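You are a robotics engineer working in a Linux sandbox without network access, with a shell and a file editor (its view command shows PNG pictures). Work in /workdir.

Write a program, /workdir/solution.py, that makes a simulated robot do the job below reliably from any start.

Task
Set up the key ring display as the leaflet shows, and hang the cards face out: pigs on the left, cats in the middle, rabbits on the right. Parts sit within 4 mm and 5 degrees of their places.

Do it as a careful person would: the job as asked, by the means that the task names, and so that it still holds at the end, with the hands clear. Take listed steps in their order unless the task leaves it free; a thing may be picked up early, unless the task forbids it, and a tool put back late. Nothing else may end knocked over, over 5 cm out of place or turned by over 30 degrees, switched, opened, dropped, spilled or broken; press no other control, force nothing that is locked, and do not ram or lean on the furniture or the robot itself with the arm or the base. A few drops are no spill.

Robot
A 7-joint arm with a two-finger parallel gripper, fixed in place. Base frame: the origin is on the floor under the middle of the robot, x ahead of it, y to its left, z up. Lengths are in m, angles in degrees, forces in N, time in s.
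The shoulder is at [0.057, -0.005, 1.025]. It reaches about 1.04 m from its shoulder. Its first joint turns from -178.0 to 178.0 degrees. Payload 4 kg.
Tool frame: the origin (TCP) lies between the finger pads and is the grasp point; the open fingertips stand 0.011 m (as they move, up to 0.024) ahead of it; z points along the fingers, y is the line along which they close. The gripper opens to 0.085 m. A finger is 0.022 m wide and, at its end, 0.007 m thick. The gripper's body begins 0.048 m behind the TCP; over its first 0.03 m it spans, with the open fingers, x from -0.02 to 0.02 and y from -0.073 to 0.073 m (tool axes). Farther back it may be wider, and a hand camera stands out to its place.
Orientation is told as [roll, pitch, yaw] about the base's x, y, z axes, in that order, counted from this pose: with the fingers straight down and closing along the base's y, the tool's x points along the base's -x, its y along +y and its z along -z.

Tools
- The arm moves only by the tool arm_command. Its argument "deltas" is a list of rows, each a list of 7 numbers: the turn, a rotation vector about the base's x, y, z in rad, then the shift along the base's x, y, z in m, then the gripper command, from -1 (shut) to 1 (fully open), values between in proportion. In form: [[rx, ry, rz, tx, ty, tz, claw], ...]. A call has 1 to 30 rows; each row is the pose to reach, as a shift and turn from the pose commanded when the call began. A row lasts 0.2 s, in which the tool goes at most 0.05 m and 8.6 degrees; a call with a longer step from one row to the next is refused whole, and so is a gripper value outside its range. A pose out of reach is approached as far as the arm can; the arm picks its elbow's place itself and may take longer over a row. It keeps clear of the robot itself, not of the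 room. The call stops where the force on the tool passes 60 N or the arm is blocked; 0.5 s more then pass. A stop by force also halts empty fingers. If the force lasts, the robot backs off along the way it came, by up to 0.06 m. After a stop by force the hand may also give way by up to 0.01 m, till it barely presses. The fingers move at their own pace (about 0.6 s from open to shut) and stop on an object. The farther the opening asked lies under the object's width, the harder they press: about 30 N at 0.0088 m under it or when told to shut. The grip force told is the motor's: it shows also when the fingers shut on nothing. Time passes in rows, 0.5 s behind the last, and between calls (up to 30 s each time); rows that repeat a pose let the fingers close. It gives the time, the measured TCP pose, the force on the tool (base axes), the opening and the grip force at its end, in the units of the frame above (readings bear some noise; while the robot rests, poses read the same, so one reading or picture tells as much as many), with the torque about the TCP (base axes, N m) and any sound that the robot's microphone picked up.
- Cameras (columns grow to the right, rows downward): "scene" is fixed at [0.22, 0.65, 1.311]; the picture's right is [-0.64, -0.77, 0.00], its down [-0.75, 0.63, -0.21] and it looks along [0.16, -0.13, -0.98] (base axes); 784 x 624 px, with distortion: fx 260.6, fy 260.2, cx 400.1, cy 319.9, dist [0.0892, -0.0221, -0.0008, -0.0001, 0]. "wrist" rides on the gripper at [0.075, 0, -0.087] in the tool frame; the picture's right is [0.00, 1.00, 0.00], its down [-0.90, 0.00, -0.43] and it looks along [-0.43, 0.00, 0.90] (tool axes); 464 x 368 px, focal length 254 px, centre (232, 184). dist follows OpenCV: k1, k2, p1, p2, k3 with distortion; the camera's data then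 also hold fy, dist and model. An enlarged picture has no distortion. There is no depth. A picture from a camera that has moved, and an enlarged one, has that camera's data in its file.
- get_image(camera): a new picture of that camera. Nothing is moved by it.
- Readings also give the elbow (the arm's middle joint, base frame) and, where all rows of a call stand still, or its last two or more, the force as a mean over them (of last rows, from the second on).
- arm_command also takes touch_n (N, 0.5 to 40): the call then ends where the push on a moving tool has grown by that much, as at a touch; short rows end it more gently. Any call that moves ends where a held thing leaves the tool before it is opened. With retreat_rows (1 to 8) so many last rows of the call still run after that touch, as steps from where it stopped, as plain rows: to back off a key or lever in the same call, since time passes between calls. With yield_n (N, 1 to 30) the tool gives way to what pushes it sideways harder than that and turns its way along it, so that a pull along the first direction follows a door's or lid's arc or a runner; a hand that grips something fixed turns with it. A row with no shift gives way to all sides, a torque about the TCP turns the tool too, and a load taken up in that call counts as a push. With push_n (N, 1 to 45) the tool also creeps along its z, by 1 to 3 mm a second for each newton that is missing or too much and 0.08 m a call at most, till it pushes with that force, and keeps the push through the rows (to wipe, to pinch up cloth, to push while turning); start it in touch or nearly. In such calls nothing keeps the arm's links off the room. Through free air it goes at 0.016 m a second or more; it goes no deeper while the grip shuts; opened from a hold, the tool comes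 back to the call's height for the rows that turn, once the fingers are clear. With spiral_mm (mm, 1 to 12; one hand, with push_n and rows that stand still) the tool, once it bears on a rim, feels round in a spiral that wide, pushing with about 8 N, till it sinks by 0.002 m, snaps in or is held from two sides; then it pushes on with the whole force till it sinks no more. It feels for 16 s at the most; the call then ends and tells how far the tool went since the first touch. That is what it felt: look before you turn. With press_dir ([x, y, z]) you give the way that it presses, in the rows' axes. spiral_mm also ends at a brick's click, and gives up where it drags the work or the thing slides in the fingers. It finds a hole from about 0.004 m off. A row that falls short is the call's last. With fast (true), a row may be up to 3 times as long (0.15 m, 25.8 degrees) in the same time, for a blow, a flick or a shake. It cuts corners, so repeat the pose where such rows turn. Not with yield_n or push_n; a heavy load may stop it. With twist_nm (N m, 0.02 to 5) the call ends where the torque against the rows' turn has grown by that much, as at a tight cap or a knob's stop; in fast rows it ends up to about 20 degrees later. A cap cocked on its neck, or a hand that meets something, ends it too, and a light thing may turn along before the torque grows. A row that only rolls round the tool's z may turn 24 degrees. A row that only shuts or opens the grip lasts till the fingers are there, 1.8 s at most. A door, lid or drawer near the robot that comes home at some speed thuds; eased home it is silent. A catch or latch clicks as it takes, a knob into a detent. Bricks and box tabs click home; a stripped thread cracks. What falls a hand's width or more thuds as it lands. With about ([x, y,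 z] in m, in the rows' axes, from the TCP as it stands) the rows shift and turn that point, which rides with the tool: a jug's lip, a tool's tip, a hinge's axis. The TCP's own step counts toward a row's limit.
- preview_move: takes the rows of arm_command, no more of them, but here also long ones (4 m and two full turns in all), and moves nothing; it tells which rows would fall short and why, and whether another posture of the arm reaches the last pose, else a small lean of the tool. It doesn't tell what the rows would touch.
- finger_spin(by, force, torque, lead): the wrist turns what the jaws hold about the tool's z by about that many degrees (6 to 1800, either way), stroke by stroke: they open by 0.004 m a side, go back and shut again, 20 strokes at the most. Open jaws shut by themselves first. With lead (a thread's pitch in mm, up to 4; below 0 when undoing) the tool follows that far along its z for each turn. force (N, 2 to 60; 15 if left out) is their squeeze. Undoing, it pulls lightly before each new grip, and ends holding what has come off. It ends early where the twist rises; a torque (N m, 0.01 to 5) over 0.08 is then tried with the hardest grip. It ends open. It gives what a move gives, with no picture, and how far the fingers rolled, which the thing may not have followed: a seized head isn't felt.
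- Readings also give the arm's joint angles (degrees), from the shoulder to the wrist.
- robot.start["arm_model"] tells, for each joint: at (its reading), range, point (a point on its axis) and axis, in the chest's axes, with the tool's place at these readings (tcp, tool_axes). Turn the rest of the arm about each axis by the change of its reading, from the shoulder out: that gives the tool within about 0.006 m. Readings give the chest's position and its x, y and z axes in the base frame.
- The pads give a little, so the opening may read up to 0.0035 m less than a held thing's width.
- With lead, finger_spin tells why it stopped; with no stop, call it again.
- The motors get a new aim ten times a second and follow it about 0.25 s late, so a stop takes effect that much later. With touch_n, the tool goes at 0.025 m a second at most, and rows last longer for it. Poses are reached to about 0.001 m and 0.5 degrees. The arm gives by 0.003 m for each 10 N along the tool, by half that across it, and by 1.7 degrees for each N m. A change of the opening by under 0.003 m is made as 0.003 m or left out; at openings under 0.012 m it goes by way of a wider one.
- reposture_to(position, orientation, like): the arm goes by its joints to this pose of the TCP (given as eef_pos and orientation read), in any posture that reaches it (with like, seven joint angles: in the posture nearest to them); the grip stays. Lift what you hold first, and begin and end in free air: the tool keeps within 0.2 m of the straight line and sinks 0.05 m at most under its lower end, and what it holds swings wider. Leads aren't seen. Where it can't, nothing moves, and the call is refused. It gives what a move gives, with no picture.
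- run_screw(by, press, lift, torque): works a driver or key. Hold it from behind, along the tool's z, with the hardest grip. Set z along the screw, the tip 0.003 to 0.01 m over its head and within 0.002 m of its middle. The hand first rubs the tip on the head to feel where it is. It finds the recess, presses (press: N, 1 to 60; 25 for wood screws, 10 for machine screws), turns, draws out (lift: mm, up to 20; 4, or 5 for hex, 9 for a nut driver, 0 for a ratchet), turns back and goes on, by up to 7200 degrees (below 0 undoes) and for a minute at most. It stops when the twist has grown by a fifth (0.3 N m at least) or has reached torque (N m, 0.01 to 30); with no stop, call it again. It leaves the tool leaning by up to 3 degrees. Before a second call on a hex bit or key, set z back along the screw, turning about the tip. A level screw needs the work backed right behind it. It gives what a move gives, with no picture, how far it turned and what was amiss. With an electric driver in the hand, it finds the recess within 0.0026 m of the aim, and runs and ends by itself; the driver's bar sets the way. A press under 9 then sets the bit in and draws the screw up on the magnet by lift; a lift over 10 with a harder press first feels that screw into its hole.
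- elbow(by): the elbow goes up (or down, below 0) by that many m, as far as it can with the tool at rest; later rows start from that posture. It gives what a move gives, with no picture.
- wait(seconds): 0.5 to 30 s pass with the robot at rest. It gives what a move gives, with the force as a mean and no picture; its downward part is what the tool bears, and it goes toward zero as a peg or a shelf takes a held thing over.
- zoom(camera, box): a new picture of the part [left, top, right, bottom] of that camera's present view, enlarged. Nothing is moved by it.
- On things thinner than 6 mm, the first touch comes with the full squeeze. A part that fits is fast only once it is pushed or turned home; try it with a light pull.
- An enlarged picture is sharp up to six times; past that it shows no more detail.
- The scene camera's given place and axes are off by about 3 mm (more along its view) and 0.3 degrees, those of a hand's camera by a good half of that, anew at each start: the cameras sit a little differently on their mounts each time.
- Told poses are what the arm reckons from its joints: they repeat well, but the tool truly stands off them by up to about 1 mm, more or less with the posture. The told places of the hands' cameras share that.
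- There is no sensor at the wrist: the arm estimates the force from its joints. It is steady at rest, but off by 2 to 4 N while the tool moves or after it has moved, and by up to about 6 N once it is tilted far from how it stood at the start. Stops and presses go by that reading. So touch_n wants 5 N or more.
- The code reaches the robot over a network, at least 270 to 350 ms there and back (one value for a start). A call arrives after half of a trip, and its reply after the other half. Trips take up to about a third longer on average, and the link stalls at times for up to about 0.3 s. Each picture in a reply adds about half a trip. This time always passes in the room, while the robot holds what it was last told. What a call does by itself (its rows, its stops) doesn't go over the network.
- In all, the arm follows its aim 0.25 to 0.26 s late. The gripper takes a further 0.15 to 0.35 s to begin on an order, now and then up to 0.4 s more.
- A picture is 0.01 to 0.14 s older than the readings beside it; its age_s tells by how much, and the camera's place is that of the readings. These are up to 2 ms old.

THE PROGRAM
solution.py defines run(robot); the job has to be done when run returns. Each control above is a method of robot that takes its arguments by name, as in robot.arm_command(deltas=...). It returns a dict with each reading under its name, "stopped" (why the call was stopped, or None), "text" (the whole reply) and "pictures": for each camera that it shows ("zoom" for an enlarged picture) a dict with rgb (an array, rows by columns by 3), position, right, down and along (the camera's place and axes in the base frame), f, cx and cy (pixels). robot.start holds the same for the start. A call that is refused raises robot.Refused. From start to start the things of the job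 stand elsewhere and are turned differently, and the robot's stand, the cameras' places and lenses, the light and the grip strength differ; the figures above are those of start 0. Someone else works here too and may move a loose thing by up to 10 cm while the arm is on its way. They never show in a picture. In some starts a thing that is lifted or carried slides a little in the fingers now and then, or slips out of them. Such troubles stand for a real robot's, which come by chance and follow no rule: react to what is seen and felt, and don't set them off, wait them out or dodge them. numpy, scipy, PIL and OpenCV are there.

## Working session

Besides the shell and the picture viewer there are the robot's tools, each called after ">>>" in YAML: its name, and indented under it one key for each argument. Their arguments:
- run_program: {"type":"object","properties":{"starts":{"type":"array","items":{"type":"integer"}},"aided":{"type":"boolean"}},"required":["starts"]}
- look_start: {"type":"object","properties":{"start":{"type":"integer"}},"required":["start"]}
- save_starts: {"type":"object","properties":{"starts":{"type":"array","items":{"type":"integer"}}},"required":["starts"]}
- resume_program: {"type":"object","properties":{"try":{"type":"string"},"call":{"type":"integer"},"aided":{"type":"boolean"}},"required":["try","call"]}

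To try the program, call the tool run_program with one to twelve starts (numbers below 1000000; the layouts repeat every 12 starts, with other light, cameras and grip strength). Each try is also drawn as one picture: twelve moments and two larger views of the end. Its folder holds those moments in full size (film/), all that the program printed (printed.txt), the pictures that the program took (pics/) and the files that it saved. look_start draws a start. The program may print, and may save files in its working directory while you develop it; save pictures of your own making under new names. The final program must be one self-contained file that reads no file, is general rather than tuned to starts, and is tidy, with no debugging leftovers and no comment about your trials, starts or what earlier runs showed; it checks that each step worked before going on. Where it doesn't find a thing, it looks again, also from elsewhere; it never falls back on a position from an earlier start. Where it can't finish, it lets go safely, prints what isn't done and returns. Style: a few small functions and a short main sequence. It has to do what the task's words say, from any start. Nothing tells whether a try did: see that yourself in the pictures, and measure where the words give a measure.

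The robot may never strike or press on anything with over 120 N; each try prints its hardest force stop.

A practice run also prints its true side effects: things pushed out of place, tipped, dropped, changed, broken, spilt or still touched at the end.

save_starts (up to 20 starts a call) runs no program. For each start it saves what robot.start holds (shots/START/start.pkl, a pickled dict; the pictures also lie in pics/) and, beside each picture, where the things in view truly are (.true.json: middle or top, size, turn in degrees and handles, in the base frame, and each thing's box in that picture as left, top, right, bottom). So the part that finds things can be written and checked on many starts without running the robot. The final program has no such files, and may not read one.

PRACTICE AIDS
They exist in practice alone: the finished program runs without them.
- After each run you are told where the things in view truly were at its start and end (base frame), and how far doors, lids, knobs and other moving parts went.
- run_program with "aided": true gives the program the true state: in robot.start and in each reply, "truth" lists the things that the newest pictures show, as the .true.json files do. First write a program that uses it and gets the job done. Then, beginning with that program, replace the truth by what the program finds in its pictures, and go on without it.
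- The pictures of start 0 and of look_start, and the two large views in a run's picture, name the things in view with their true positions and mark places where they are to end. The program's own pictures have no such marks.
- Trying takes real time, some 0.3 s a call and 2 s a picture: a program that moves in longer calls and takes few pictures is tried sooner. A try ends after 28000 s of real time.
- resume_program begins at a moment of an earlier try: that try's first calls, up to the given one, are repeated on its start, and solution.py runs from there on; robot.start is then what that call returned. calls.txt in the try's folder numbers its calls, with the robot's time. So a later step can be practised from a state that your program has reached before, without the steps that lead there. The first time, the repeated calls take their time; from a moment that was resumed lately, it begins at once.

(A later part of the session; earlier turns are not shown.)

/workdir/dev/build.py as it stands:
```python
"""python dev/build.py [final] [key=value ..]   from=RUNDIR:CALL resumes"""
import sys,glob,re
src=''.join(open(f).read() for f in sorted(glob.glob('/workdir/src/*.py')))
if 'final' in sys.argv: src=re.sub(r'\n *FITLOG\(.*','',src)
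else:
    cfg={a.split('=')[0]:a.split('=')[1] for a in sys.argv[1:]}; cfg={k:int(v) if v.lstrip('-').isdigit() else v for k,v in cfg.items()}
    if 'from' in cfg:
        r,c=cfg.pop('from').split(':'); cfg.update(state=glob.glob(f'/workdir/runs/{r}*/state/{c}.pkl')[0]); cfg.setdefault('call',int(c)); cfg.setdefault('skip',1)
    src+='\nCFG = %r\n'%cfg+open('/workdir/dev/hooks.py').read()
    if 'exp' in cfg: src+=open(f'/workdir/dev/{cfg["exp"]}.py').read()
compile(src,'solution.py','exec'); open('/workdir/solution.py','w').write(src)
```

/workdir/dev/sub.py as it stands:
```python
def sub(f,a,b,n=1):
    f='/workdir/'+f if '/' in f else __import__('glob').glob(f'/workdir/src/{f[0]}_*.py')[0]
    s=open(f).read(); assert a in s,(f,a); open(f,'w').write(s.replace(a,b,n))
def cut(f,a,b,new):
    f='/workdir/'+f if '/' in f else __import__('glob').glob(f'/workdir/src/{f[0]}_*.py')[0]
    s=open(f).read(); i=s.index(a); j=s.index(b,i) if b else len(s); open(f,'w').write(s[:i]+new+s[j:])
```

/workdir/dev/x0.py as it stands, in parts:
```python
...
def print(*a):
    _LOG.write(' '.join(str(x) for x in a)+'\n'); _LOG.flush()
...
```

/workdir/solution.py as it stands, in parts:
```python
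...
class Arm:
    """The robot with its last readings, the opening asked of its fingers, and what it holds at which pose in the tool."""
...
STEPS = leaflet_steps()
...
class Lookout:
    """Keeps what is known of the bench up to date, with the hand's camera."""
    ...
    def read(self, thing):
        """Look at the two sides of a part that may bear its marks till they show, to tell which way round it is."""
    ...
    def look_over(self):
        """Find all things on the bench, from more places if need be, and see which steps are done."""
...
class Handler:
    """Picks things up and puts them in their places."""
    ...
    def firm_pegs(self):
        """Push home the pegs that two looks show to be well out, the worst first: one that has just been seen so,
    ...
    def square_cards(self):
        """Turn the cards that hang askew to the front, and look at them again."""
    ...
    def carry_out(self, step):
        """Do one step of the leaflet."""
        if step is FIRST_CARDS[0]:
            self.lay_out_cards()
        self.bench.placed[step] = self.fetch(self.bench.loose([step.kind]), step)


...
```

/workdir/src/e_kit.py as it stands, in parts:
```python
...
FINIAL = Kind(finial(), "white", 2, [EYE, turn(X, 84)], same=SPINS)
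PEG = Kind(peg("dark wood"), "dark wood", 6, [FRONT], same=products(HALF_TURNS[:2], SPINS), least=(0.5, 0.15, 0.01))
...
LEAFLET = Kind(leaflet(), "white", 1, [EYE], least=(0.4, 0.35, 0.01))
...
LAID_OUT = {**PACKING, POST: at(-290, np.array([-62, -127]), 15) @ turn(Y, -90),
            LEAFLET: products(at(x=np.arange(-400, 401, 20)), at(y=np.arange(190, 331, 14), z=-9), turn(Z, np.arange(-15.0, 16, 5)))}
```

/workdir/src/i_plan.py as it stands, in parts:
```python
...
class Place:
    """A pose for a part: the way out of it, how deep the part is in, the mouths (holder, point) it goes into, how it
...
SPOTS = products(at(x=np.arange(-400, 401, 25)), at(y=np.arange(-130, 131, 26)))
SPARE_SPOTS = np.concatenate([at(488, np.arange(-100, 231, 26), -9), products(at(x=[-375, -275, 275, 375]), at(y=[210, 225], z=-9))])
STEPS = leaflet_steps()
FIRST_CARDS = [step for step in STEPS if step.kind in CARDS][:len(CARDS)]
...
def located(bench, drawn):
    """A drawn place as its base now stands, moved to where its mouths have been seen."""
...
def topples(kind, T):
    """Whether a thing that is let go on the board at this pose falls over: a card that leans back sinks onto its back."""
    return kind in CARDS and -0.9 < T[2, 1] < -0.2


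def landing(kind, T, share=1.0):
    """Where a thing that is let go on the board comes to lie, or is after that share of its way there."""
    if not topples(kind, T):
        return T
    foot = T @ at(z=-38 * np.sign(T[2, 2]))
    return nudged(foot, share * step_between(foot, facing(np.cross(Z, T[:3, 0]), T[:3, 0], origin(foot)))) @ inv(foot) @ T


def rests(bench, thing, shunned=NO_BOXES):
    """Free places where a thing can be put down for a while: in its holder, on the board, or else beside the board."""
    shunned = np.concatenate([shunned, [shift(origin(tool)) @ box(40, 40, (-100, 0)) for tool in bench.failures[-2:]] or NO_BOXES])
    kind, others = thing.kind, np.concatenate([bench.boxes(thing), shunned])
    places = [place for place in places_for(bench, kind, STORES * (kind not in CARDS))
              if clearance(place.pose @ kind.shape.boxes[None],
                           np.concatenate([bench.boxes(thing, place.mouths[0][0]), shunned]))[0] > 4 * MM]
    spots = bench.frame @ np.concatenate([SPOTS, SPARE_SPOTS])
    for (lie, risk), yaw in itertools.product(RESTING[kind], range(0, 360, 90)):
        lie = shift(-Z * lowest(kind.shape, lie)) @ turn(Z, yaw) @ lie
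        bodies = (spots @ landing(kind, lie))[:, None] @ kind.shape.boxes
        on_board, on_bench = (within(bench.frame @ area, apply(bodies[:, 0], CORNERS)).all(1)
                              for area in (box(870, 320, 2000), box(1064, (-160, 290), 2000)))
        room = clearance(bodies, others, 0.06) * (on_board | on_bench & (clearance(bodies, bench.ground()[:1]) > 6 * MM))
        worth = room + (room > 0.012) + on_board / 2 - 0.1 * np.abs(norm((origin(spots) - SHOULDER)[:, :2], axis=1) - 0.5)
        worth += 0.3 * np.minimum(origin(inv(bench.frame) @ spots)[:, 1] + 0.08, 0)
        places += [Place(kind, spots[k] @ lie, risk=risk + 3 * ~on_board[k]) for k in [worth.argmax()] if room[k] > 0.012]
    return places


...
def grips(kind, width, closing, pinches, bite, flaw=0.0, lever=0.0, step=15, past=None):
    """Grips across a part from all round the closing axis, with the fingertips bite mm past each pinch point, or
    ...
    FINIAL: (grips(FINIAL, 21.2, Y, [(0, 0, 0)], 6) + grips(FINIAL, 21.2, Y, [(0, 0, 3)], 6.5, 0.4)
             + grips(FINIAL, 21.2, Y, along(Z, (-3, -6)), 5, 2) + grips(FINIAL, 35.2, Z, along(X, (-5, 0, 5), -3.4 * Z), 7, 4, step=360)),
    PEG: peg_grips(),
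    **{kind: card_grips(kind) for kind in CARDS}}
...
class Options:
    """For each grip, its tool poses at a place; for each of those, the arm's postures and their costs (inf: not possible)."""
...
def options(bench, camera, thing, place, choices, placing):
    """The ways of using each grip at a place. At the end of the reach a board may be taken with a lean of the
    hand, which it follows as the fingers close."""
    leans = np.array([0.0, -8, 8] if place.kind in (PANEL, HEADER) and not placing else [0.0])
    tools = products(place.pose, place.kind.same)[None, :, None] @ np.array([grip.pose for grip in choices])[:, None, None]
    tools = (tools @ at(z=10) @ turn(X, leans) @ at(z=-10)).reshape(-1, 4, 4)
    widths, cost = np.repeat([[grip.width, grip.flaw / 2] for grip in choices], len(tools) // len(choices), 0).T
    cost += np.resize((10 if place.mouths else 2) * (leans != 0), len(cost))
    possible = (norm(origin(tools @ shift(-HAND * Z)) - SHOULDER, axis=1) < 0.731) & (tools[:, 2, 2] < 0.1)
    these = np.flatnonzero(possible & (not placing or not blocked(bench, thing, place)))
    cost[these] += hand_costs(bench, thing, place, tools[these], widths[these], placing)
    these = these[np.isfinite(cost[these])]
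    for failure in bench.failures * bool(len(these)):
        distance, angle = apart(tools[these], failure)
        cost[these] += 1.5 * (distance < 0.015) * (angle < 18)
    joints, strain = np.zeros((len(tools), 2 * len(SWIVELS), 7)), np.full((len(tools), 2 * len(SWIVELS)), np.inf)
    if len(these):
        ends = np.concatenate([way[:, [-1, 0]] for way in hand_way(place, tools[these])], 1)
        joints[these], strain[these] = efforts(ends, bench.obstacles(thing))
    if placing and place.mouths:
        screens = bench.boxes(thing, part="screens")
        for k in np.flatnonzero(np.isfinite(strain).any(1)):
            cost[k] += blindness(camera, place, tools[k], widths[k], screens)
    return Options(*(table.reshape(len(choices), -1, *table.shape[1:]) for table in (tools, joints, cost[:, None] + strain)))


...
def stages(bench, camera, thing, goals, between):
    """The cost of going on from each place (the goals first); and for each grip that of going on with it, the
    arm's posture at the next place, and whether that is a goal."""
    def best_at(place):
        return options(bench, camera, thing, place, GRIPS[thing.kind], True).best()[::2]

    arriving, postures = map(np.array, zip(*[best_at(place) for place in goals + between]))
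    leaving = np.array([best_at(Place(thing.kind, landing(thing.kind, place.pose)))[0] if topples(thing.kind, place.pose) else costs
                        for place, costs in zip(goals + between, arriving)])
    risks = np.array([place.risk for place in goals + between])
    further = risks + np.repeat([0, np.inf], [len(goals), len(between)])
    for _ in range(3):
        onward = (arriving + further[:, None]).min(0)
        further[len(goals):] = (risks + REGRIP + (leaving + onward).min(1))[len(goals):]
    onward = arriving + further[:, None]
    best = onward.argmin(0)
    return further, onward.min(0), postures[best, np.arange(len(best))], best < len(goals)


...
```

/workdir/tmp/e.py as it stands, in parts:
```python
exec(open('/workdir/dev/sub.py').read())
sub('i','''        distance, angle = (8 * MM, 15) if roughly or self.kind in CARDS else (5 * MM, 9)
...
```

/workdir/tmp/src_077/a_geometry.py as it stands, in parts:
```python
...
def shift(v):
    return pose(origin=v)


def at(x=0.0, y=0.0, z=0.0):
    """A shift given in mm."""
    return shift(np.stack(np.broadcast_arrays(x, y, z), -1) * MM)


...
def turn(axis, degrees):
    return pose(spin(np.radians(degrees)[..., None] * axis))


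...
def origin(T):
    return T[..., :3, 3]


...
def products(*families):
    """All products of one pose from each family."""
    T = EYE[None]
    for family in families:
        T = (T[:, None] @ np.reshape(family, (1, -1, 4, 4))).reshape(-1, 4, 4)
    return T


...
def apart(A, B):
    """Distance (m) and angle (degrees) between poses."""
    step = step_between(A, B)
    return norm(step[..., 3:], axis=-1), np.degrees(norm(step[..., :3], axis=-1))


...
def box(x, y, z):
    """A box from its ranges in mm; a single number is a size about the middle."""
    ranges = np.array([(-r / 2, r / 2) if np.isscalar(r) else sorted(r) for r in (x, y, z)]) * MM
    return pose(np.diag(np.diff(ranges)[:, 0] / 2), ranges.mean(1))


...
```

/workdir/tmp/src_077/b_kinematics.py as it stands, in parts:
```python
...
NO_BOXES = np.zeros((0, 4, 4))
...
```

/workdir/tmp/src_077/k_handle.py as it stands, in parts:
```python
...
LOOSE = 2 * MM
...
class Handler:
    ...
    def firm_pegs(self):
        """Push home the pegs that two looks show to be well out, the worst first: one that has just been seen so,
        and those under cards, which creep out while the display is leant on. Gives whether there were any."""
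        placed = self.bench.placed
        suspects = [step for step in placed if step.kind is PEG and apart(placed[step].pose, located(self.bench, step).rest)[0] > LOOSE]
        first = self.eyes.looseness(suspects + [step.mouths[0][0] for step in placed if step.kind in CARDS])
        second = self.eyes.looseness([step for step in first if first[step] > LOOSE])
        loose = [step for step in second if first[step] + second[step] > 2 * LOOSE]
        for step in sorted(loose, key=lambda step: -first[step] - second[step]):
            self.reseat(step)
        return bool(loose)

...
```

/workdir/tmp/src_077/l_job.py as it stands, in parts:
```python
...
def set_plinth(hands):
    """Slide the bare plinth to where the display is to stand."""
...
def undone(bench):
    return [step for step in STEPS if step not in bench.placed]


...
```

```bash
cd /workdir && cat src/f_vision.py && cat dev/hooks.py
```

```text
# ---------------------------------------------------------------- seeing

# Ranges of hue (degrees), saturation and lightness, on log scales in which the bench top is the reference; of how much
# darker a thin thing is than what lies beside it; of the hue without the red that shade adds to it; of the
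# saturation with what glare takes from it; and of being darker again, where a lit crest is let pass.
ANY = (-999, 999)
COLOURS = {
    "pink": [(-18, 45), (0.17, 2), ANY], "yellow": [(-110, -68), ANY, (-1.2, 2), ANY, ANY, (0.42, 3)],
    "blue": [(115, 170), (0.17, 2), ANY], "green": [(-185, -135), (0.15, 2), ANY],
    "white": [ANY, (-1, 0.15), (-0.25, 2)], "grey": [ANY, (-1, 0.24), (-1.2, 2)], "dark": [ANY, ANY, (-5, -0.45)],
    "red wood": [(-99, -25), (0.17, 0.7), ANY, ANY, (-52, 0)], "pale wood": [(-100, -56), (0.1, 0.45), (0.24, 2)],
    "dark wood": [(-62, 0), (0.15, 2), (-5, -0.2), (0.17, 9)],
    "lit dark wood": [(-48, -5), (0.08, 2), (-5, -0.05), ANY, ANY, ANY, (0.17, 9)]}
SOFTNESS = (3, 0.04, 0.1, 0.1, 3, 0.04, 0.1)
PLAIN_WOODS = ("red wood", "pale wood")
WHITE_FROM_BENCH = np.array([-0.19, 0.28, 0], np.float32)


def tones(rgb):
    """Red and blue against green, and lightness, on log scales."""
    logs = np.log(cv2.GaussianBlur(np.float32(rgb), (0, 0), 0.8) + 6)
    return cv2.transform(logs, np.float32([[1, -1, 0], [0, -1, 1], [0.5, 0.5, 0]]))


class View:
    """A picture without distortion, its camera, what is known to stand in it, and maps of its edges and colours."""

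    def __init__(self, rgb, camera, f, centre, white, hand=NO_BOXES):
        self.rgb, self.camera, self.f, self.centre = cv2.GaussianBlur(np.float32(rgb), (0, 0), 0.7), camera, f, centre
        self.eye, self.size = origin(camera), np.array(rgb.shape[1::-1])
        red, blue, light = cv2.split(tones(rgb) - white)
        darker = cv2.morphologyEx(light, cv2.MORPH_BLACKHAT, np.ones((int(0.04 * f) * 2 + 1,) * 2))
        hue, saturation = np.degrees(np.arctan2(blue, red)), np.hypot(red, blue)
        glare = np.clip((self.rgb[..., 1] - 244) / 8, 0, 1)
        self.features = (hue, saturation, light, darker, hue + 10 * np.clip(light, -0.35, 0.2),
                         saturation * (1 + 0.6 * glare), np.maximum(darker, 0.172))
        self.maps = {}
        self.depth = np.pad(np.full(self.size[::-1] - 8, np.inf, np.float32), 4)
        self.screen(hand, afresh=False)
        self.past_hand = self.depth.copy()

    def pixels(self, points):
        local = (points - self.eye) @ self.camera[:3, :3]
        return local[..., :2] / np.maximum(local[..., 2:], 0.02) * self.f + self.centre

    def rays(self, pixels):
        return np.append((pixels - self.centre) / self.f, np.ones((len(pixels), 1)), 1) @ self.camera[:3, :3].T

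    def screen(self, boxes, afresh=True):
        """Take what lies behind these boxes as out of sight."""
        if afresh:
            self.depth = self.past_hand.copy()
        for body, corners in zip(boxes, self.pixels(apply(boxes, CORNERS))):
            (left, top), (right, bottom) = np.clip([corners.min(0), corners.max(0) + 1], 0, self.size).astype(int)
            part = self.depth[top:bottom, left:right]
            rays = self.rays(np.mgrid[top:bottom, left:right][::-1].reshape(2, -1).T)
            np.minimum(part, entering(self.eye, rays, body[None]).reshape(part.shape) + 2 * MM, part)

    def spend(self, colour, boxes, left=-0.2):
        """Take this colour within the outlines of these boxes as accounted for, but for what is left."""
        spent = np.zeros(self.depth.shape, np.uint8)
        for corners in self.pixels(apply(boxes, CORNERS)):
            cv2.fillConvexPoly(spent, cv2.convexHull(np.int32(corners.round())), 1)
        np.minimum(self.map(colour), left, out=self.map(colour), where=cv2.dilate(spent, np.ones((5, 5))) > 0)
        self.maps = {key: found for key, found in self.maps.items() if key[0] != colour or not key[1]}

    def edge_map(self):
        """Edge strength from 0 to 1, as a complex number at twice the angle across the edge."""
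        light = cv2.blur(self.rgb.mean(2), (7, 7))[..., None] + 40
        gx, gy = (cv2.Sobel(self.rgb, -1, *order, scale=0.125) / light for order in ((1, 0), (0, 1)))
        doubled = ((gx + 1j * gy) ** 2).sum(2)
        return doubled / (np.abs(doubled) + 0.05 ** 2)

    def colour_map(self, colour):
        """From 1, where the colour is, down to -0.6."""
        inside = [np.minimum(feature - low, high - feature) / soft
                  for feature, (low, high), soft in zip(self.features, COLOURS[colour], SOFTNESS)]
        return np.clip(np.min(inside, 0), -0.6, 1)

    def map(self, name, blur=0):
        if (name, blur) not in self.maps and blur:
            sharp = self.map(name)
            planes = sharp.view(np.float32).reshape(*sharp.shape, -1)
            self.maps[name, blur] = cv2.GaussianBlur(planes, (0, 0), blur).view(sharp.dtype).reshape(sharp.shape)
        elif (name, blur) not in self.maps:
            self.maps[name, blur] = self.edge_map() if name == "edges" else self.colour_map(name)
        return self.maps[name, blur]

    def project(self, poses, points):
        """For the same points at many poses: pixels as complex numbers, their indices, and which are in sight."""
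        cameras = np.float32((inv(self.camera) @ poses)[:, :3].transpose(1, 0, 2).reshape(-1, 4))
        x, y, z = (cameras @ np.float32(np.append(points, np.ones((len(points), 1)), 1).T)).reshape(3, len(poses), -1)
        scale = np.float32(self.f) / np.maximum(z, 0.02)
        u, v = x * scale + np.float32(self.centre[0]), y * scale + np.float32(self.centre[1])
        column, row = (np.clip(w + 0.5, 0, int(size) - 1).astype(np.intp) for w, size in zip((u, v), self.size))
        index = row * self.size[0] + column
        return u + 1j * v, index, (z > 0) & (z < self.depth.take(index))

    def sees(self, shape, T, points):
        """Which of these points of a shape at T are in sight."""
        return self.project(T[None], points)[2][0] & ~hidden(self.eye, apply(T, points), T @ shape.screens)


def showing(shape, eyes):
    """Which edges face each of these eyes, which are given in the shape's own axes."""
    left, right = (eyes @ shape.edges[:, k].T > (shape.edges[:, 0] * shape.edges[:, k]).sum(1) for k in (2, 3))
    return np.where(shape.rounded, left != right, left | right)


def telling(shape, poses):
    """Which spots show their colour at each pose: plain wood looks like the bench, except where it faces up."""
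    return (poses[:, 2, :3] @ unit(shape.spots[:, 1]).T > 0.6) | ~np.isin(shape.colours, PLAIN_WOODS)


def match(shape, poses, views, vague):
    """How well colours and edges of the shape agree with the views at each pose, for poses vague by so many m."""
    score = np.zeros(len(poses))
    area, radius = norm(shape.spots[:, 1], axis=1).sum(), norm(shape.edges[:, 0], axis=1).max()
    outline = norm(shape.edges[:, 1], axis=1) @ np.where(shape.rounded, 0.12, 1)
    for view in views:
        local = apply(inv(view.camera), origin(poses))
        bounds = np.stack([-view.centre, view.size - view.centre]) / view.f * local[:, None, 2:]
        near = (np.abs(local[:, :2] - bounds.mean(1)) < np.ptp(bounds, axis=1) / 2 + 1.3 * radius).all(1)
        if not near.any():
            continue
        T = poses[near]
        eyes = ((view.eye - origin(T))[:, None] @ T[:, :3, :3])[:, 0]
        distance = norm(eyes, axis=1)
        blur = 2 ** int(np.clip(np.round(np.log2(vague * view.f / np.median(distance))), 0, 4))
        _, index, seen = view.project(T, shape.spots[:, 0])
        seen = (seen & telling(shape, T)) * np.maximum(eyes @ shape.spots[:, 1].T - np.prod(shape.spots, 1).sum(1), 0)
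        for colour in sorted(set(shape.colours)):
            these = shape.colours == colour
            found = (view.map(colour.lstrip("-"), blur // 2).take(index[:, these]) * seen[:, these]).sum(1)
            score[near] += found / distance / area * (-3 if colour[0] == "-" else 3)
        shown = showing(shape, eyes)
        rows = np.flatnonzero(shown.any(0))
        middles, index, seen = view.project(T, shape.edges[rows, 0])
        along = view.project(T, shape.edges[rows, 0] + shape.edges[rows, 1] / 10)[0] - middles
        found = -(view.map("edges", blur).take(index) * along.conj() ** 2).real / (np.abs(along) + 1e-6)
        score[near] += (found * (seen & shown[:, rows])).sum(1) * distance / view.f * 25 * blur ** 0.6 / outline
    return score


def climb(shape, starts, views, spread, axes=np.eye(3), rounds=8, crowd=56):
    """From each start, the best matching pose within about spread (a step), by the cross-entropy method."""
    best, root = np.zeros((len(starts), 1, 6)), np.tile(np.eye(6), (len(starts), 1, 1))
    middle = best
    for vague in np.geomspace(max(spread[3:].max() / 2, 0.7 * MM), 0.5 * MM, rounds):
        steps = np.concatenate([best, middle + rng.normal(size=(len(starts), crowd, 6)) @ root], 1)
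        poses = nudged(starts[:, None], steps * spread, axes)
        score = match(shape, poses.reshape(-1, 4, 4), views, vague).reshape(len(starts), -1) - 0.004 * (steps ** 2).sum(2)
        elite = np.take_along_axis(steps, np.argsort(-score)[:, :crowd // 7, None], 1)
        away, best, middle = elite - middle, elite[:, :1], elite.mean(1, keepdims=True)
        scatter = 0.75 * np.swapaxes(away, 1, 2) @ away / away.shape[1] + 0.2 * np.swapaxes(root, 1, 2) @ root
        root = np.swapaxes(np.linalg.cholesky(scatter), 1, 2)
    return nudged(starts, best[:, 0] * spread, axes), score.max(1)


def edge_misses(shape, T, view, reach):
    """For the edges in sight: middles, directions across them in the picture, how far off the picture's nearest
    edge within reach (m) is, in pixels and in reaches, how strong that edge is, and their lengths in pixels."""
    shown = showing(shape, apply(inv(T), view.eye[None]))[0] & view.sees(shape, T, shape.edges[:, 0])
    middles, extents = apply(T, shape.edges[shown, 0]), shape.edges[shown, 1] @ T[:3, :3].T
    pixels = view.pixels(middles)
    along = (view.pixels(middles + extents / 10) - pixels) * 10
    across, reach = unit(along[:, ::-1] * [1, -1]), max(reach * view.f / norm(view.eye - origin(T)), 1.2)
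    if not shown.any():
        return middles, across, *np.zeros((4, 0))
    offsets = np.arange(-np.ceil(1.5 * reach) - 1, np.ceil(1.5 * reach) + 1.1, 0.5)
    grid = np.float32(pixels[:, None] + across[:, None] * offsets[:, None])
    profile = sum(cv2.remap(view.rgb, grid + np.float32(k * unit(along)[:, None]), None, cv2.INTER_LINEAR,
                            borderMode=cv2.BORDER_REPLICATE) for k in (-1.5, 0, 1.5)) / 3
    slope = norm(profile[:, 2:] - profile[:, :-2], axis=2)
    strength = 1 - 1 / (1 + (slope / (profile[:, 1:-1].mean(2) + 40) / 0.03) ** 2)
    before, here, after = slope[:, :-2], slope[:, 1:-1], slope[:, 2:]
    peaks = (here >= before) * (here > after) * strength[:, 1:-1]
    pick = np.arange(len(peaks)), (peaks * here ** 0.5 * np.exp(-(offsets[2:-2] / reach) ** 2)).argmax(1)
    fine = 0.25 * (after - before)[pick] / np.maximum((2 * here - before - after)[pick], 1e-6)
    off = offsets[2:-2][pick[1]] + np.clip(fine, -0.5, 0.5)
    return middles, across, off, off / reach, peaks[pick], norm(along, axis=1)


def refine(shape, T, prior, views, spread, axes=np.eye(3)):
    """T moved onto the edges in the views, and held near prior as far as spread says. Each 10 mm of edge is
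    trusted to half a pixel and 0.12 mm."""
    for reach in np.array([1.5, 1, 0.7, 0.5, 0.4, 0.4]) * MM:
        from_prior = (step_between(prior, T).reshape(2, 3) @ axes).ravel()
        rows, misses = [np.diag(1 / spread)], [-from_prior / spread]
        for view in views:
            middles, across, off, share, strength, length = edge_misses(shape, T, view, reach)
            moved = apply(nudged(T, np.eye(6) * 1e-5, axes) @ inv(T), middles)
            slopes = ((view.pixels(moved) - view.pixels(middles)) * across).sum(2).T / 1e-5
            per_mm = view.f * MM / norm(middles - view.eye, axis=1)
            weight = np.sqrt(strength * length / per_mm / 10 / (1 + (share / 0.4) ** 2)) / np.hypot(0.5, 0.12 * per_mm)
            rows.append(slopes * weight[:, None])
            misses.append(off * weight)
        T = nudged(T, np.linalg.lstsq(np.concatenate(rows), np.concatenate(misses), rcond=None)[0], axes)
    return T


def agreement(kind, T, views):
    """The shares of the edges and of the colour in sight that the views bear out, and how much is in sight."""
    shape, edges, colours = kind.shape, np.array([0, 1e-6]), np.array([0, 1e-10])
    middles, areas = np.swapaxes(shape.spots[(shape.colours == kind.colour) & telling(shape, T[None])[0]], 0, 1)
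    for view in views:
        _, _, _, share, strength, length = edge_misses(shape, T, view, 0.6 * MM)
        edges += length @ (strength * np.exp(-share ** 2)), length.sum()
        seen = np.maximum((unit(apply(inv(T), view.eye[None]) - middles) * areas).sum(1), 0) * view.sees(shape, T, middles)
        colours += seen @ (view.map(kind.colour).take(view.project(T[None], middles)[1][0]) > 0), seen.sum()
    return np.array([edges[0] / edges[1], colours[0] / colours[1], colours[1] / (norm(areas, axis=1).sum() + 1e-8)])


def darkness(view, poses, outline, outward):
    """For each pose: how much darker the view is just within an outline (in mm) than just outside it."""
    inside, outside = (view.features[2].take(view.project(poses, (outline + s * outward) * MM)[1]) for s in (-0.7, 0.7))
    return np.minimum(outside - inside, 0.6).mean(1)


def leeway(tilt, yaw, across, up):
    """A spread: degrees about the level axes and the upright one, mm along them."""
    return np.concatenate([np.radians([tilt, tilt, yaw]), np.array([across, across, up]) * MM])


def slack(kind, mm):
    """The spread within which no corner of a thing on the bench moves by much more than so many mm."""
    angle = np.degrees(mm * MM / norm(kind.shape.edges[:, 0], axis=1).max())
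    return leeway(angle, 1.5 * angle, mm, mm / 2)


def best_fit(kind, starts, views, spread, axes=np.eye(3), searching=True):
    """The pose near one of the starts that matches the views best, and how far they bear it out."""
    starts = np.reshape(starts, (-1, 4, 4))
    found, score = climb(kind.shape, starts, views, spread, axes) if searching else (starts, np.zeros(len(starts)))
    found = np.array([refine(kind.shape, found[k], starts[k], views, spread, axes) for k in np.argsort(-score)[:4]])
    best = found[match(kind.shape, found, views, 0.5 * MM).argmax()]
    shares = agreement(kind, best, views)
    FITLOG(kind, starts[0], best, views, shares, (shares > kind.least).all(), axes)
    return best, shares


def slid(kind, T, views):
    """T, or a pose along the length of a long thing that matches clearly better: its long edges fit there as well."""
    sizes = norm(kind.shape.boxes[0, :3, :3], axis=0)
    if sizes.max() < 0.1:
        return T
    slides = np.arange(-50, 51) * 2 * MM
< truncated lines 248-266 >
        found, (edges, colour, _) = best_fit(kind, starts, views, spread, axes, count > 1)
        if edges > min(kind.least[0], 0.42) and colour > kind.least[1] - 0.38:
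            fits.append((edges - min(0.4 * (1 - edges), 0.12) * (spread is not spreads[0]), found))
        if fits and max(fits, key=itemgetter(0))[0] > (enough if count > 1 else max(enough, 0.8)):
            break
    if not fits:
        raise Trouble(f"the {kind.shape.name} is not where it was thought to be")
    thing.pose = max(fits, key=itemgetter(0))[1]
    return norm(thing.corners - before, axis=1).max()


def settled(kind, T):
    """T, set exactly upright or flat where that moves no part of a thing of this kind by much."""
    axes = T[:3, 2:3].T if len(kind.same) > 1 else T[:3, :3].T
    up = max(np.concatenate([axes, -axes]), key=lambda axis: axis[2])
    flat = nudged(T, np.append(np.cross(up, Z), np.zeros(3)))
    moved = norm(Thing(kind, flat).corners - Thing(kind, T).corners, axis=1).max()
    return T if kind in CARDS or moved > 3.5 * MM else flat


def lying(kind):
    """The kind as it shows when it lies. The shadow beside a peg is as dark as the peg, but not as red as its top."""
    return LYING_PEG if kind is PEG else kind


def in_sight(thing, views):
    """The thing's kind without what is hidden of it, so that no fit gains by drawing it out of its place."""
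    kind = lying(thing.kind) if abs(thing.pose[2, 2]) < 0.7 else thing.kind
    shape = copy.copy(kind.shape)
    edges, spots = (np.any([view.sees(shape, thing.pose, rows[:, 0]) for view in views], 0)
                    for rows in (shape.edges, shape.spots))
    lengths = norm(shape.edges[:, 1], axis=1)
    if lengths @ edges < min(0.2, 0.12 * lengths.sum()):
        raise Hidden(f"the {shape.name} is hidden")
    shape.edges, shape.rounded = shape.edges[edges], shape.rounded[edges]
    if spots.any():
        shape.spots, shape.colours = shape.spots[spots], shape.colours[spots]
    return replace(kind, shape=shape)


def refit(thing, views, mm):
    """Track a thing that stands or lies within about so many mm of where it was."""
    wide, thing.pose = slack(thing.kind, mm), settled(thing.kind, thing.pose)
    steady = thing.kind not in CARDS and np.abs(thing.pose[2, :3]).max() > 0.9999
    close = np.minimum(wide, leeway(0.3, 90, 99, 0.7) if steady else leeway(3, 90, 99, 99))
    return track(thing, in_sight(thing, views), views, [close, *(np.minimum(k * wide, leeway(6, 90, 99, 99)) for k in (2, 4))])


# ======== dev hooks
import re, os, pickle, time, traceback, sys
np.set_printoptions(linewidth=250, suppress=True, precision=2)
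NAMED = {q.shape.name: q for q in KINDS}
class DEV: calls = 0; t0 = time.time(); depth = 0; nfit = 0; hands = None; log = None; troubles = 0; t = 0
CH = np.random.default_rng(int(re.sub(r'\D', '', os.path.basename(os.getcwd())) or 0)); PLAN = {k: CH.integers(n) for k, n in dict(post=4, anel=3, ader=2, nial=2, peg=5, card=6).items()}
if CFG.get('chaos') == 2:
    PLAN = {k: CH.integers(dict(post=4, anel=2, ader=2, nial=2, peg=6, card=11)[k]) for k in CH.choice(list(PLAN), 2, False, [0.12, 0.12, 0.08, 0.13, 0.25, 0.3])}
class Halt(BaseException): pass
def LOG(*a): print('%d %.0fs ' % (DEV.calls, time.time() - DEV.t0) + re.sub(r'\.(?=[ \]])', '', re.sub(r'(?<=[ \[]) +| +(?=\])', '', ' '.join(map(str, a)))).replace('-0 ', '0 ').replace('-0]', '0]'), file=DEV.log, flush=True)
def bf(T):
    L = inv(DEV.hands.bench.frame) @ T if DEV.hands else T
    return '%s x%s z%s' % ((origin(L) / MM).round().astype(int), L[:3, 0].round(1), L[:3, 2].round(1))
def overlay(v, s, T):
    im = np.ascontiguousarray(np.uint8(np.clip(v.rgb, 0, 255))[..., ::-1])
    m = apply(T, s.edges[:, 0]); e = s.edges[:, 1] @ T[:3, :3].T; e = unit(e) * np.minimum(norm(e, axis=1), 0.006)[:, None]
    ok = showing(s, apply(inv(T), v.eye[None]))[0] & v.sees(s, T, s.edges[:, 0])
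    for a, b in zip(v.pixels(m - e / 4)[ok], v.pixels(m + e / 4)[ok]):
        if abs(a).max() < 5000: cv2.line(im, tuple(np.int32(a * 16)), tuple(np.int32(b * 16)), (255, 0, 0) if 'blue' not in s.name else (0, 0, 255), 1, cv2.LINE_AA, 4)
    return im
WORDS = {'pink card': 'pig', 'yellow card': 'cat', 'blue card': 'rabbit', 'peg': 'wooden peg', 'panel': 'peg panel', 'post': 'post', 'plinth': 'plinth', 'header': 'header', 'finial': 'finial'}
def err(kind, T, axes):
    c = [np.array(t['centre']) for t in getattr(DEV, 'truth', None) or [] if WORDS.get(kind.shape.name, '?') in t['name'] and 'centre' in t]
    mid = origin(T @ (at(z=-3.4) if kind is FINIAL else at(y=-6.3) if kind in CARDS else EYE))
    return 'ERR %s' % ((min((mid - q for q in c), key=norm) @ DEV.hands.bench.frame[:3, :3]) / MM).round(1) if c else ''
def FITLOG(kind, start, best, views, shares, ok, axes):
    if kind is None: return LOG(start)
    if views and views[0].size[0] > 500: return
    if kind.shape.name in ('panel', 'header') and len(kind.shape.boxes) == 1:
        o = NAMED[kind.shape.name]; h = kind.shape.boxes[0] @ inv(o.shape.boxes[0]); start, best, kind = start @ h, best @ h, o
    DEV.nfit += 1; d = (step_between(start, best).reshape(2, 3) @ axes)
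    LOG('fit#%d' % DEV.nfit, kind.shape.name, shares[:2], np.degrees(d[0]).round(1), (d[1] / MM).round(1), err(kind, best, axes))
    if views and views[0].size[0] < 500:
        cv2.imwrite('fits/%d.jpg' % DEV.nfit, np.hstack([overlay(v, kind.shape, best) for v in views]))
        pickle.dump((kind.shape.name, start, best, axes, [(cv2.imencode('.png', v.raw)[1], v.camera, v.f, v.centre, v.white, v.scr) for v in views]), open('fits/%d.pkl' % DEV.nfit, 'wb'))
_vi, _vs = View.__init__, View.screen
def vi(self, rgb, camera, f, centre, white, hand=NO_BOXES): self.scr = NO_BOXES; self.hand = hand; _vi(self, rgb, camera, f, centre, white, hand); self.raw, self.white = np.uint8(rgb), white
def vs(self, boxes, afresh=True): self.scr = np.concatenate([self.hand, boxes]) if afresh else np.concatenate([self.scr, boxes]); _vs(self, boxes, afresh)
View.__init__, View.screen = vi, vs
class Proxy:
    def __init__(self, robot): self.r, self.start, self.Refused = robot, robot.start, robot.Refused
    def __getattr__(self, name):
        def call(**k):
            arm = DEV.hands and DEV.hands.arm
            if CFG.get('chaos') and arm and arm.held and getattr(DEV, 'fuse', None) is not None and name in ('reposture_to', 'arm_command'):
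                DEV.fuse -= 1 if name == 'reposture_to' else 0.3
                if DEV.fuse < 0 or DEV.place:
                    DEV.fuse = None
                    if name == 'reposture_to':
                        with suppress(Trouble): arm.reposture(arm.joints + CH.uniform(0.15, 0.9) * (np.array(k['like']) - arm.joints))
                    if arm.held:
                        LOG('CHAOS drop', brief(arm.held)); asked = arm.asked; arm.fingers(min(arm.width + 0.012, OPEN)); arm.fingers(asked)
                    raise Slipped('chaos')
            DEV.calls += 1
            try: r = getattr(self.r, name)(**k)
            except self.Refused as e: DEV.calls -= 1; LOG('REFUSED', name, str(e)[:150]); raise
            if r.get('stopped') or ('touch_n' in k and norm(r['force'])>4.5) or 'thud' in r['text']:
                LOG(name, len(k.get('deltas', [])), 'F', np.round(r['force'], 1), 'w%.1f' % (r['width'] / MM), 'STOP ' + str(r['stopped'])[8:44] if r.get('stopped') else '', 'THUD' * ('thud' in r['text']))
            if name not in ('zoom', 'get_image'):
                print(DEV.calls, name[:3], len(k.get('deltas', [])), 'dt%.1f' % (r['t'] - DEV.t), (np.array(k['deltas'][-1][3:6]) / MM).round(1) if 'deltas' in k else '', (np.array(r['eef_pos']) / MM).round(1), np.round(r['orientation'], 1), 'q', np.round(r['joint angles']).astype(int), 'F', np.round(r['force'], 1), 'w%.1f' % (r['width'] / MM), r['stopped'] or '', file=DEV.log2, flush=True)
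                if CFG.get('film', 0) and DEV.calls >= CFG['film']: self.r.get_image(camera='wrist')
            DEV.t = r.get('t', DEV.t); DEV.truth = r.get('truth')
            if DEV.calls >= CFG.get('until', 1e9): raise Halt('until')
            if time.time() - DEV.t0 > CFG.get('limit', 3000): raise Halt('time')
            return r
        return call
def pegs():
    if not getattr(DEV, 'truth', None): return
    T = DEV.hands.arm.robot.r.get_image(camera='scene')['truth']; DEV.calls += 1
    P = [t for t in T if 'plinth' in t['name']][0]; R = turn(Z, P['yaw'])[:3, :3]
    rows = sorted(((t['centre'][2] > 0.9, ((np.array(t['centre']) - P['centre']) @ R / MM).round(1), t.get('tilt')) for t in T if 'wooden peg' in t['name'] and t['centre'][2] > 0.82), key=lambda r: (r[0], r[1][0]))
    LOG('PEGS', *['%s %s' % (r[1][1:], r[2]) for r in rows])
def save(tag):
    h = DEV.hands; b = h.bench; ix = b.things.index
    st = dict(things=[(t.kind.shape.name, t.pose, t.doubtful) for t in b.things], placed={STEPS.index(s): ix(t) for s, t in b.placed.items() if t in b.things}, frame=b.frame,
              cam={k: v for k, v in vars(h.camera).items() if k != 'arm'}, held=ix(h.arm.held) if h.arm.held else None, hold=h.arm.hold, asked=h.arm.asked, width=h.width, tag=tag,
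              joints=h.arm.joints, tool=h.arm.tool, armwidth=h.arm.width)
    pickle.dump(st, open('state/%d.pkl' % DEV.calls, 'wb'))
def restore(st, arm):
    e = Lookout.__new__(Lookout); e.arm, e.surveys = arm, 1; e.camera = HandCamera.__new__(HandCamera); vars(e.camera).update(st['cam'], arm=arm)
    e.bench = b = Bench(st['frame']); b.things = [Thing(NAMED[n], *P) for n, *P in st['things']]; b.placed = {STEPS[s]: b.things[t] for s, t in st['placed'].items()}
    arm.brink = b.frame @ at(y=-110); arm.gripped = arm.width; arm.asked, arm.hold, arm.held = st['asked'], st['hold'], None if st['held'] is None else b.things[st['held']]
    return e
def brief(a):
    if isinstance(a, Thing): return a.kind.shape.name + bf(a.pose)
    if isinstance(a, Place): return ('step%d ' % STEPS.index(a.drawn or a) if (a.drawn or a) in STEPS else 'slot ' if a.mouths else 'rest ') + a.kind.shape.name + (bf(a.pose) if a not in STEPS else '')
    if isinstance(a, Grip): return 'grip%.0f@%s z%s x%s' % (a.width / MM, (origin(a.pose @ shift(Z * fingertip(a.width))) / MM).round().astype(int), a.pose[:3, 2].round(1), a.pose[:3, 0].round(1))
    if isinstance(a, np.ndarray) and a.shape == (3,): return str((a / MM).round(1))
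    return ''
def traced(owner, name, saves=False, result=False):
    f = getattr(owner, name) if owner else globals()[name]
    def g(*a, **k):
        if name == 'carry_out' and STEPS.index(a[1]) > 8: pegs()
        if saves: save(name)
        if name == 'carry_out' and STEPS.index(a[1]) > CFG.get('last', 99): raise Halt('last step')
        if not result: LOG(name, *map(brief, a))
        DEV.depth += 1
        if name in ('insert', 'grasp'): DEV.place = a[1] if name == 'insert' else None
        try: r = f(*a, **k)
        finally: DEV.depth -= 1
        if name == 'grasp' and r and CFG.get('chaos') and a[2].width < 0.08:
            key = a[1].kind.shape.name[-4:]; DEV.fuse = None
            if key in PLAN:
                PLAN[key] -= 1
                if PLAN[key] < 0: DEV.fuse = CH.uniform(0.1, 1.6); PLAN[key] = CH.integers(2, 9) if key in ('card', 'peg') and CFG['chaos'] == 1 else 99
        if result: LOG(name, a[2] / MM if name == 'insert' else '', '->', r, 'w%.1f g%.0f' % (DEV.hands.arm.width / MM, DEV.hands.arm.reply['gripper_force']) if name == 'grasp' else '')
        return r
    setattr(owner, name, g) if owner else globals().update({name: g})
for n in ('carry_out', 'put', 'pick'): traced(Handler, n, True)
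_wd = Handler.withdraw
def wd(self, kind, *first):
    if self.arm.held and getattr(DEV, 'place', None): LOG('release left %.1f' % (self.short_of(DEV.place) / MM))
    _wd(self, kind, *first)
Handler.withdraw = wd
for n in ('park', 'free', 'reseat', 'set_down', 'shove', 'scoop', 'pat'): traced(Handler, n)
for n in ('grasp', 'insert'): traced(Handler, n, result=True)
for n in ('inspect', 'read', 'rummage', 'recall'): traced(Lookout, n)
_ex = Lookout.examine
def ex(self, thing):
    was = brief(thing); r = _ex(self, thing); LOG('examine', was, '->', brief(thing) if r else 'GONE', err(thing.kind, thing.pose, None)); return r
Lookout.examine = ex
_tw = Lookout.twists
def tw(self, steps):
    r = _tw(self, steps); T = getattr(DEV, 'truth', None) or []; P = [t for t in T if 'plinth' in t['name']]
    LOG('TWISTS', {STEPS.index(s): round(float(v), 1) for s, v in r.items()}, [(t['name'][:8], round(t['centre'][2], 3), round(t['yaw'] - P[0]['yaw'], 1)) for t in T if P and any(w in t['name'] for w in ('pig', 'cat', 'rabbit'))]); return r
Lookout.twists = tw
traced(Handler, 'square_cards', True)
_fe = Handler.fetch
def fe(self, things, *a, **k):
    if CFG.get('chaos') and DEV.troubles and not getattr(DEV, 'shoved', 0) and not self.arm.held:
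        for t in things:
            if t.kind is not POST and t.kind not in CARDS and not place_of(self.bench, t).mouths and not getattr(DEV, 'shoved', 0): DEV.shoved = 1; LOG('TEST shove', self.shove(t))
    return _fe(self, things, *a, **k)
Handler.fetch = fe
traced(None, 'set_plinth', True); traced(None, 'drag')
_lo, _hi, _li, _bo, _run = Lookout.look_over, Handler.__init__, Lookout.__init__, back_off, run
def lo(self):
    if CFG.pop('skip', 0): return
    len(self.bench.placed) > 8 and pegs(); LOG('look_over'); _lo(self); save('looked'); LOG('missing', [k.shape.name for k in self.bench.missing()], 'undone', [STEPS.index(s) for s in undone(self.bench)])
def hi(self, *a):
    _hi(self, *a); DEV.hands = self
    if 'state' in CFG: self.width = CFG['st']['width']
def li(self, arm):
    if 'state' in CFG: CFG['st'] = pickle.load(open(CFG['state'], 'rb')); vars(self).update(vars(restore(CFG['st'], arm)))
    else: _li(self, arm)
def back_off(*a):
    LOG('TROUBLE', repr(sys.exc_info()[1]), [f.name for f in traceback.extract_tb(sys.exc_info()[2]) if f.name != 'g'][1:]); DEV.troubles += 1; save('trouble')
    n = len(DEV.hands.bench.placed); DEV.same = getattr(DEV, 'same', 0) + 1 if n == getattr(DEV, 'n', -1) else 1; DEV.n = n
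    if DEV.troubles > CFG.get('troubles', 99) or DEV.same > CFG.get('same', 5): raise Halt('troubles')
    _bo(*a)
Lookout.look_over, Handler.__init__, Lookout.__init__ = lo, hi, li
def run(robot):
    DEV.log, DEV.log2 = open('log.txt', 'w'), open('moves.txt', 'w'); os.makedirs('fits', exist_ok=True); os.makedirs('state', exist_ok=True); DEV.t0 = time.time(); DEV.calls = CFG.get('call', 0)
    import cProfile; prof = cProfile.Profile(time.process_time)
    if CFG.get('prof') and os.getcwd().endswith(str(CFG['prof'])): prof.enable()
    try: _run(Proxy(robot))
    except Halt as e: print('halt', e)
    except Exception: LOG(traceback.format_exc()); print(traceback.format_exc()[-300:])
    prof.disable(); CFG.get('prof') and prof.dump_stats('prof')
    LOG('END t', DEV.t); print('calls', DEV.calls, 'real', round(time.time() - DEV.t0), 'cpu', round(time.process_time()), 'troubles', DEV.troubles)
```

```bash
cd /workdir && export OMP_NUM_THREADS=1 OPENBLAS_NUM_THREADS=1 && grep -l Traceback runs/0[67]*/log.txt | head -20; cat > tmp/ed.py <<'E'
exec(open('/workdir/dev/sub.py').read())
s=open('/workdir/src/l_job.py').read()
s=s[:s.index('def run(robot):')]+'''def work(hands):
    """Look the bench over and do the steps that are left. Gives whether that look showed the display complete."""
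    hands.eyes.look_over()
    if not hands.firm_pegs() and not undone(hands.bench):
        hands.square_cards()
        return True
    if len(hands.bench.placed) == 1:
        set_plinth(hands)
    for step in undone(hands.bench):
        hands.carry_out(step)
        hands.firm_pegs()
    return False


def run(robot):
    hands, most, patience = Handler(Lookout(Arm(robot))), 0, PATIENCE
    while patience:
        try:
            if work(hands):
                print("The display is set up.")
                return
        except (Trouble, robot.Refused, ValueError) as trouble:
            print(f"Trouble with {len(hands.bench.placed)} of {len(STEPS)} parts in place: {trouble}")
            back_off(hands)
        patience = PATIENCE if len(hands.bench.placed) > most else patience - 1
        most = max(most, len(hands.bench.placed))
    print("Not done:", ", ".join(step.kind.shape.name for step in undone(hands.bench)) or "the last check of the display")
'''
s=s.replace('''the job

def back_off''','''the job

PATIENCE = 9    # rounds of work without a further step done, after which the job is given up


def back_off''')
open('/workdir/src/l_job.py','w').write(s)
E
python tmp/ed.py; python dev/build.py final; awk 'length>128 {print FILENAME": "FNR": "length}' src/*.py; python -m pyflakes solution.py 2>&1 | head; python - <<'E'
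import ast,re
src=open('/workdir/solution.py').read(); t=ast.parse(src)
names=[n.name for n in ast.walk(t) if isinstance(n,(ast.FunctionDef,ast.ClassDef))]+[x.id for n in t.body if isinstance(n,ast.Assign) for tg in n.targets for x in ast.walk(tg) if isinstance(x,ast.Name)]
print([n for n in names if len(re.findall(r'\b'+n+r'\b',src))<2])
print([l for l in src.split('\n') if '#' in l and '-----' not in l])
print(len(src.split('\n')), 'FITLOG' in src, 'truth' in src, 'open(' in src)
E
```

```text
runs/064_start24/log.txt
src/c_motion.py: 25: 129
src/e_kit.py: 144: 133
src/i_plan.py: 59: 129
src/i_plan.py: 75: 133
src/i_plan.py: 128: 131
src/i_plan.py: 203: 138
src/i_plan.py: 262: 129
src/i_plan.py: 326: 132
src/j_look.py: 105: 129
src/j_look.py: 207: 133
src/j_look.py: 262: 130
src/k_handle.py: 40: 130
src/k_handle.py: 133: 136
src/k_handle.py: 194: 136
src/k_handle.py: 212: 130
python3.13: No module named pyflakes
['run']
['        self.edges = np.zeros((0, 4, 3))    # middle, extent, normals of the faces on its two sides', '        self.rounded = np.zeros(0, bool)    # such an edge shows only on the outline', '        self.spots = np.zeros((0, 2, 3))    # middle, normal times area', '# Each part has the axes it will have in the display: x to the right, y to the back, z up.', '# The side of a part whose marks tell which way round it is, and their outlines.', '# How the kit is packed on its board, and where in each holder the parts stand.', 'AHEAD = at(290, 490, 750) @ turn(Z, -45)    # about where the bench is, seen from the robot', '# Ranges of hue (degrees), saturation and lightness, on log scales in which the bench top is the reference; of how much', '# darker a thin thing is than what lies beside it; of the hue without the red that shade adds to it; of the', '# saturation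 with what glare takes from it; and of being darker again, where a lit crest is let pass.', '# How a part may be put down on the board, and how risky that is.', 'PATIENCE = 9    # rounds of work without a further step done, after which the job is given up']
2672 False False False
```

```bash
cd /workdir && export OMP_NUM_THREADS=1 OPENBLAS_NUM_THREADS=1 && cat > tmp/ed.py <<'E'
exec(open('/workdir/dev/sub.py').read())
sub('e','''            LEAFLET: products(at(x=np.arange(-400, 401, 20)), at(y=np.arange(190, 331, 14), z=-9), turn(Z, np.arange(-15.0, 16, 5)))}''',
'''            LEAFLET: products(at(x=np.arange(-400, 401, 20)), at(y=np.arange(190, 331, 14), z=-9),
                              turn(Z, np.arange(-15.0, 16, 5)))}''')
sub('i','''SPARE_SPOTS = np.concatenate([at(488, np.arange(-100, 231, 26), -9), products(at(x=[-375, -275, 275, 375]), at(y=[210, 225], z=-9))])''',
'''SPARE_SPOTS = np.concatenate([at(488, np.arange(-100, 231, 26), -9),
                              products(at(x=[-375, -275, 275, 375]), at(y=[210, 225], z=-9))])''')
sub('i','''    shunned = np.concatenate([shunned, [shift(origin(tool)) @ box(40, 40, (-100, 0)) for tool in bench.failures[-2:]] or NO_BOXES])''',
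'''    failed = [shift(origin(tool)) @ box(40, 40, (-100, 0)) for tool in bench.failures[-2:]]
    shunned = np.concatenate([shunned, failed or NO_BOXES])''')
sub('i',''' 5, 2) + grips(FINIAL, 35.2,''',''' 5, 2)
             + grips(FINIAL, 35.2,''')
sub('i','''    return Options(*(table.reshape(len(choices), -1, *table.shape[1:]) for table in (tools, joints, cost[:, None] + strain)))''',
'''    return Options(*(table.reshape(len(choices), -1, *table.shape[1:]) for table in (tools, joints, cost[:, None] + strain)))''')
sub('i','''    leaving = np.array([best_at(Place(thing.kind, landing(thing.kind, place.pose)))[0] if topples(thing.kind, place.pose) else costs
                        for place, costs in zip(goals + between, arriving)])''','''    leaving = np.array([best_at(Place(thing.kind, landing(thing.kind, place.pose)))[0] if topples(thing.kind, place.pose)
                        else costs for place, costs in zip(goals + between, arriving)])''')
sub('k','''        suspects = [step for step in placed if step.kind is PEG and apart(placed[step].pose, located(self.bench, step).rest)[0] > LOOSE]''',
'''        suspects = [step for step, part in placed.items()
                    if step.kind is PEG and apart(part.pose, located(self.bench, step).rest)[0] > LOOSE]''')
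E
python tmp/ed.py; python dev/build.py until=60; awk 'length>130 {print FILENAME": "FNR": "$0}' src/*.py
```

```text
src/j_look.py: 207:         FITLOG(PEG, peg.pose, poses[scores.argmax()], [view], np.array([scores.max(), out[scores.argmax()]]), True, peg.pose[:3, :3])
src/k_handle.py: 133:         FITLOG(None, 'push left %.1f yield %.1f' % (self.short_of(place) / MM, (stood - origin(place.pose)) @ place.out / MM), *[0] * 5)
```

>>> run_program:
  starts: [65]
  aided: true

```text
start 65: the program ran to its end; ended at 143 s after 60 calls; force stops 0; side effects: none; picture: runs/078_start65/film.png
truly, at the start (base frame, m): display plinth middle [0.286, 0.607, 0.764], turned -52.0 degrees; grooved post middle [-0.094, 0.618, 0.764], turned 43.0 degrees; grooved post middle [-0.048, 0.665, 0.764], turned 43.0 degrees; peg panel middle [0.081, 0.804, 0.797], turned -44.0 degrees; dark wooden peg middle [0.308, 0.316, 0.78], turned -44.0 degrees; pig key ring card middle [0.528, 0.421, 0.756], turned 28.0 degrees; dark wooden peg middle [0.348, 0.278, 0.78], turned -44.0 degrees; cat key ring card middle [0.549, 0.351, 0.761], turned -44.0 degrees; dark wooden peg middle [0.387, 0.24, 0.78], turned -44.0 degrees; rabbit key ring card middle [0.427, 0.428, 0.792], turned -44.0 degrees; peg panel middle [0.043, 0.765, 0.797], turned -44.0 degrees; dark wooden peg middle [0.27, 0.277, 0.78], turned -44.0 degrees; pig key ring card middle [0.596, 0.229, 0.744], turned 73.0 degrees; dark wooden peg middle [0.31, 0.239, 0.78], turned -44.0 degrees; cat key ring card middle [0.378, 0.378, 0.792], turned -44.0 degrees; dark wooden peg middle [0.35, 0.201, 0.78], turned -44.0 degrees
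truly, at the end (base frame, m): display plinth middle [0.263, 0.569, 0.764], turned -45.0 degrees; grooved post middle [-0.094, 0.618, 0.764], turned 41.0 degrees; grooved post middle [-0.048, 0.665, 0.764], turned 41.0 degrees; peg panel middle [0.081, 0.804, 0.797], turned -44.0 degrees; dark wooden peg middle [0.308, 0.316, 0.78], turned -44.0 degrees; pig key ring card middle [0.528, 0.421, 0.756], turned 28.0 degrees; dark wooden peg middle [0.348, 0.278, 0.78], turned -44.0 degrees; cat key ring card middle [0.549, 0.351, 0.761], turned -44.0 degrees; dark wooden peg middle [0.387, 0.24, 0.78], turned -44.0 degrees; rabbit key ring card middle [0.427, 0.428, 0.792], turned -44.0 degrees; peg panel middle [0.043, 0.765, 0.797], turned -44.0 degrees; dark wooden peg middle [0.27, 0.277, 0.78], turned -44.0 degrees; pig key ring card middle [0.596, 0.229, 0.744], turned 73.0 degrees; dark wooden peg middle [0.31, 0.239, 0.78], turned -44.0 degrees; cat key ring card middle [0.378, 0.378, 0.792], turned -44.0 degrees; dark wooden peg middle [0.35, 0.201, 0.78], turned -44.0 degrees
halt until
calls 60 real 104 cpu 33 troubles 0
```

```bash
cd /workdir && python dev/build.py final && md5sum solution.py && rm -rf tmp/src_079 && cp -r src tmp/src_079 && cp solution.py tmp/final_079.py && tail -32 solution.py && df -h /workdir | tail -1
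```

```text
55bd93363c55e57fd4b29068baf62180  solution.py

def undone(bench):
    return [step for step in STEPS if step not in bench.placed]


def work(hands):
    """Look the bench over and do the steps that are left. Gives whether that look showed the display complete."""
    hands.eyes.look_over()
    if not hands.firm_pegs() and not undone(hands.bench):
        hands.square_cards()
        return True
    if len(hands.bench.placed) == 1:
        set_plinth(hands)
    for step in undone(hands.bench):
        hands.carry_out(step)
        hands.firm_pegs()
    return False


def run(robot):
    hands, most, patience = Handler(Lookout(Arm(robot))), 0, PATIENCE
    while patience:
        try:
            if work(hands):
                print("The display is set up.")
                return
        except (Trouble, robot.Refused, ValueError) as trouble:
            print(f"Trouble with {len(hands.bench.placed)} of {len(STEPS)} parts in place: {trouble}")
            back_off(hands)
        patience = PATIENCE if len(hands.bench.placed) > most else patience - 1
        most = max(most, len(hands.bench.placed))
    print("Not done:", ", ".join(step.kind.shape.name for step in undone(hands.bench)) or "the last check of the display")
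/dev/vda        252G   21G   61G  26% /
```

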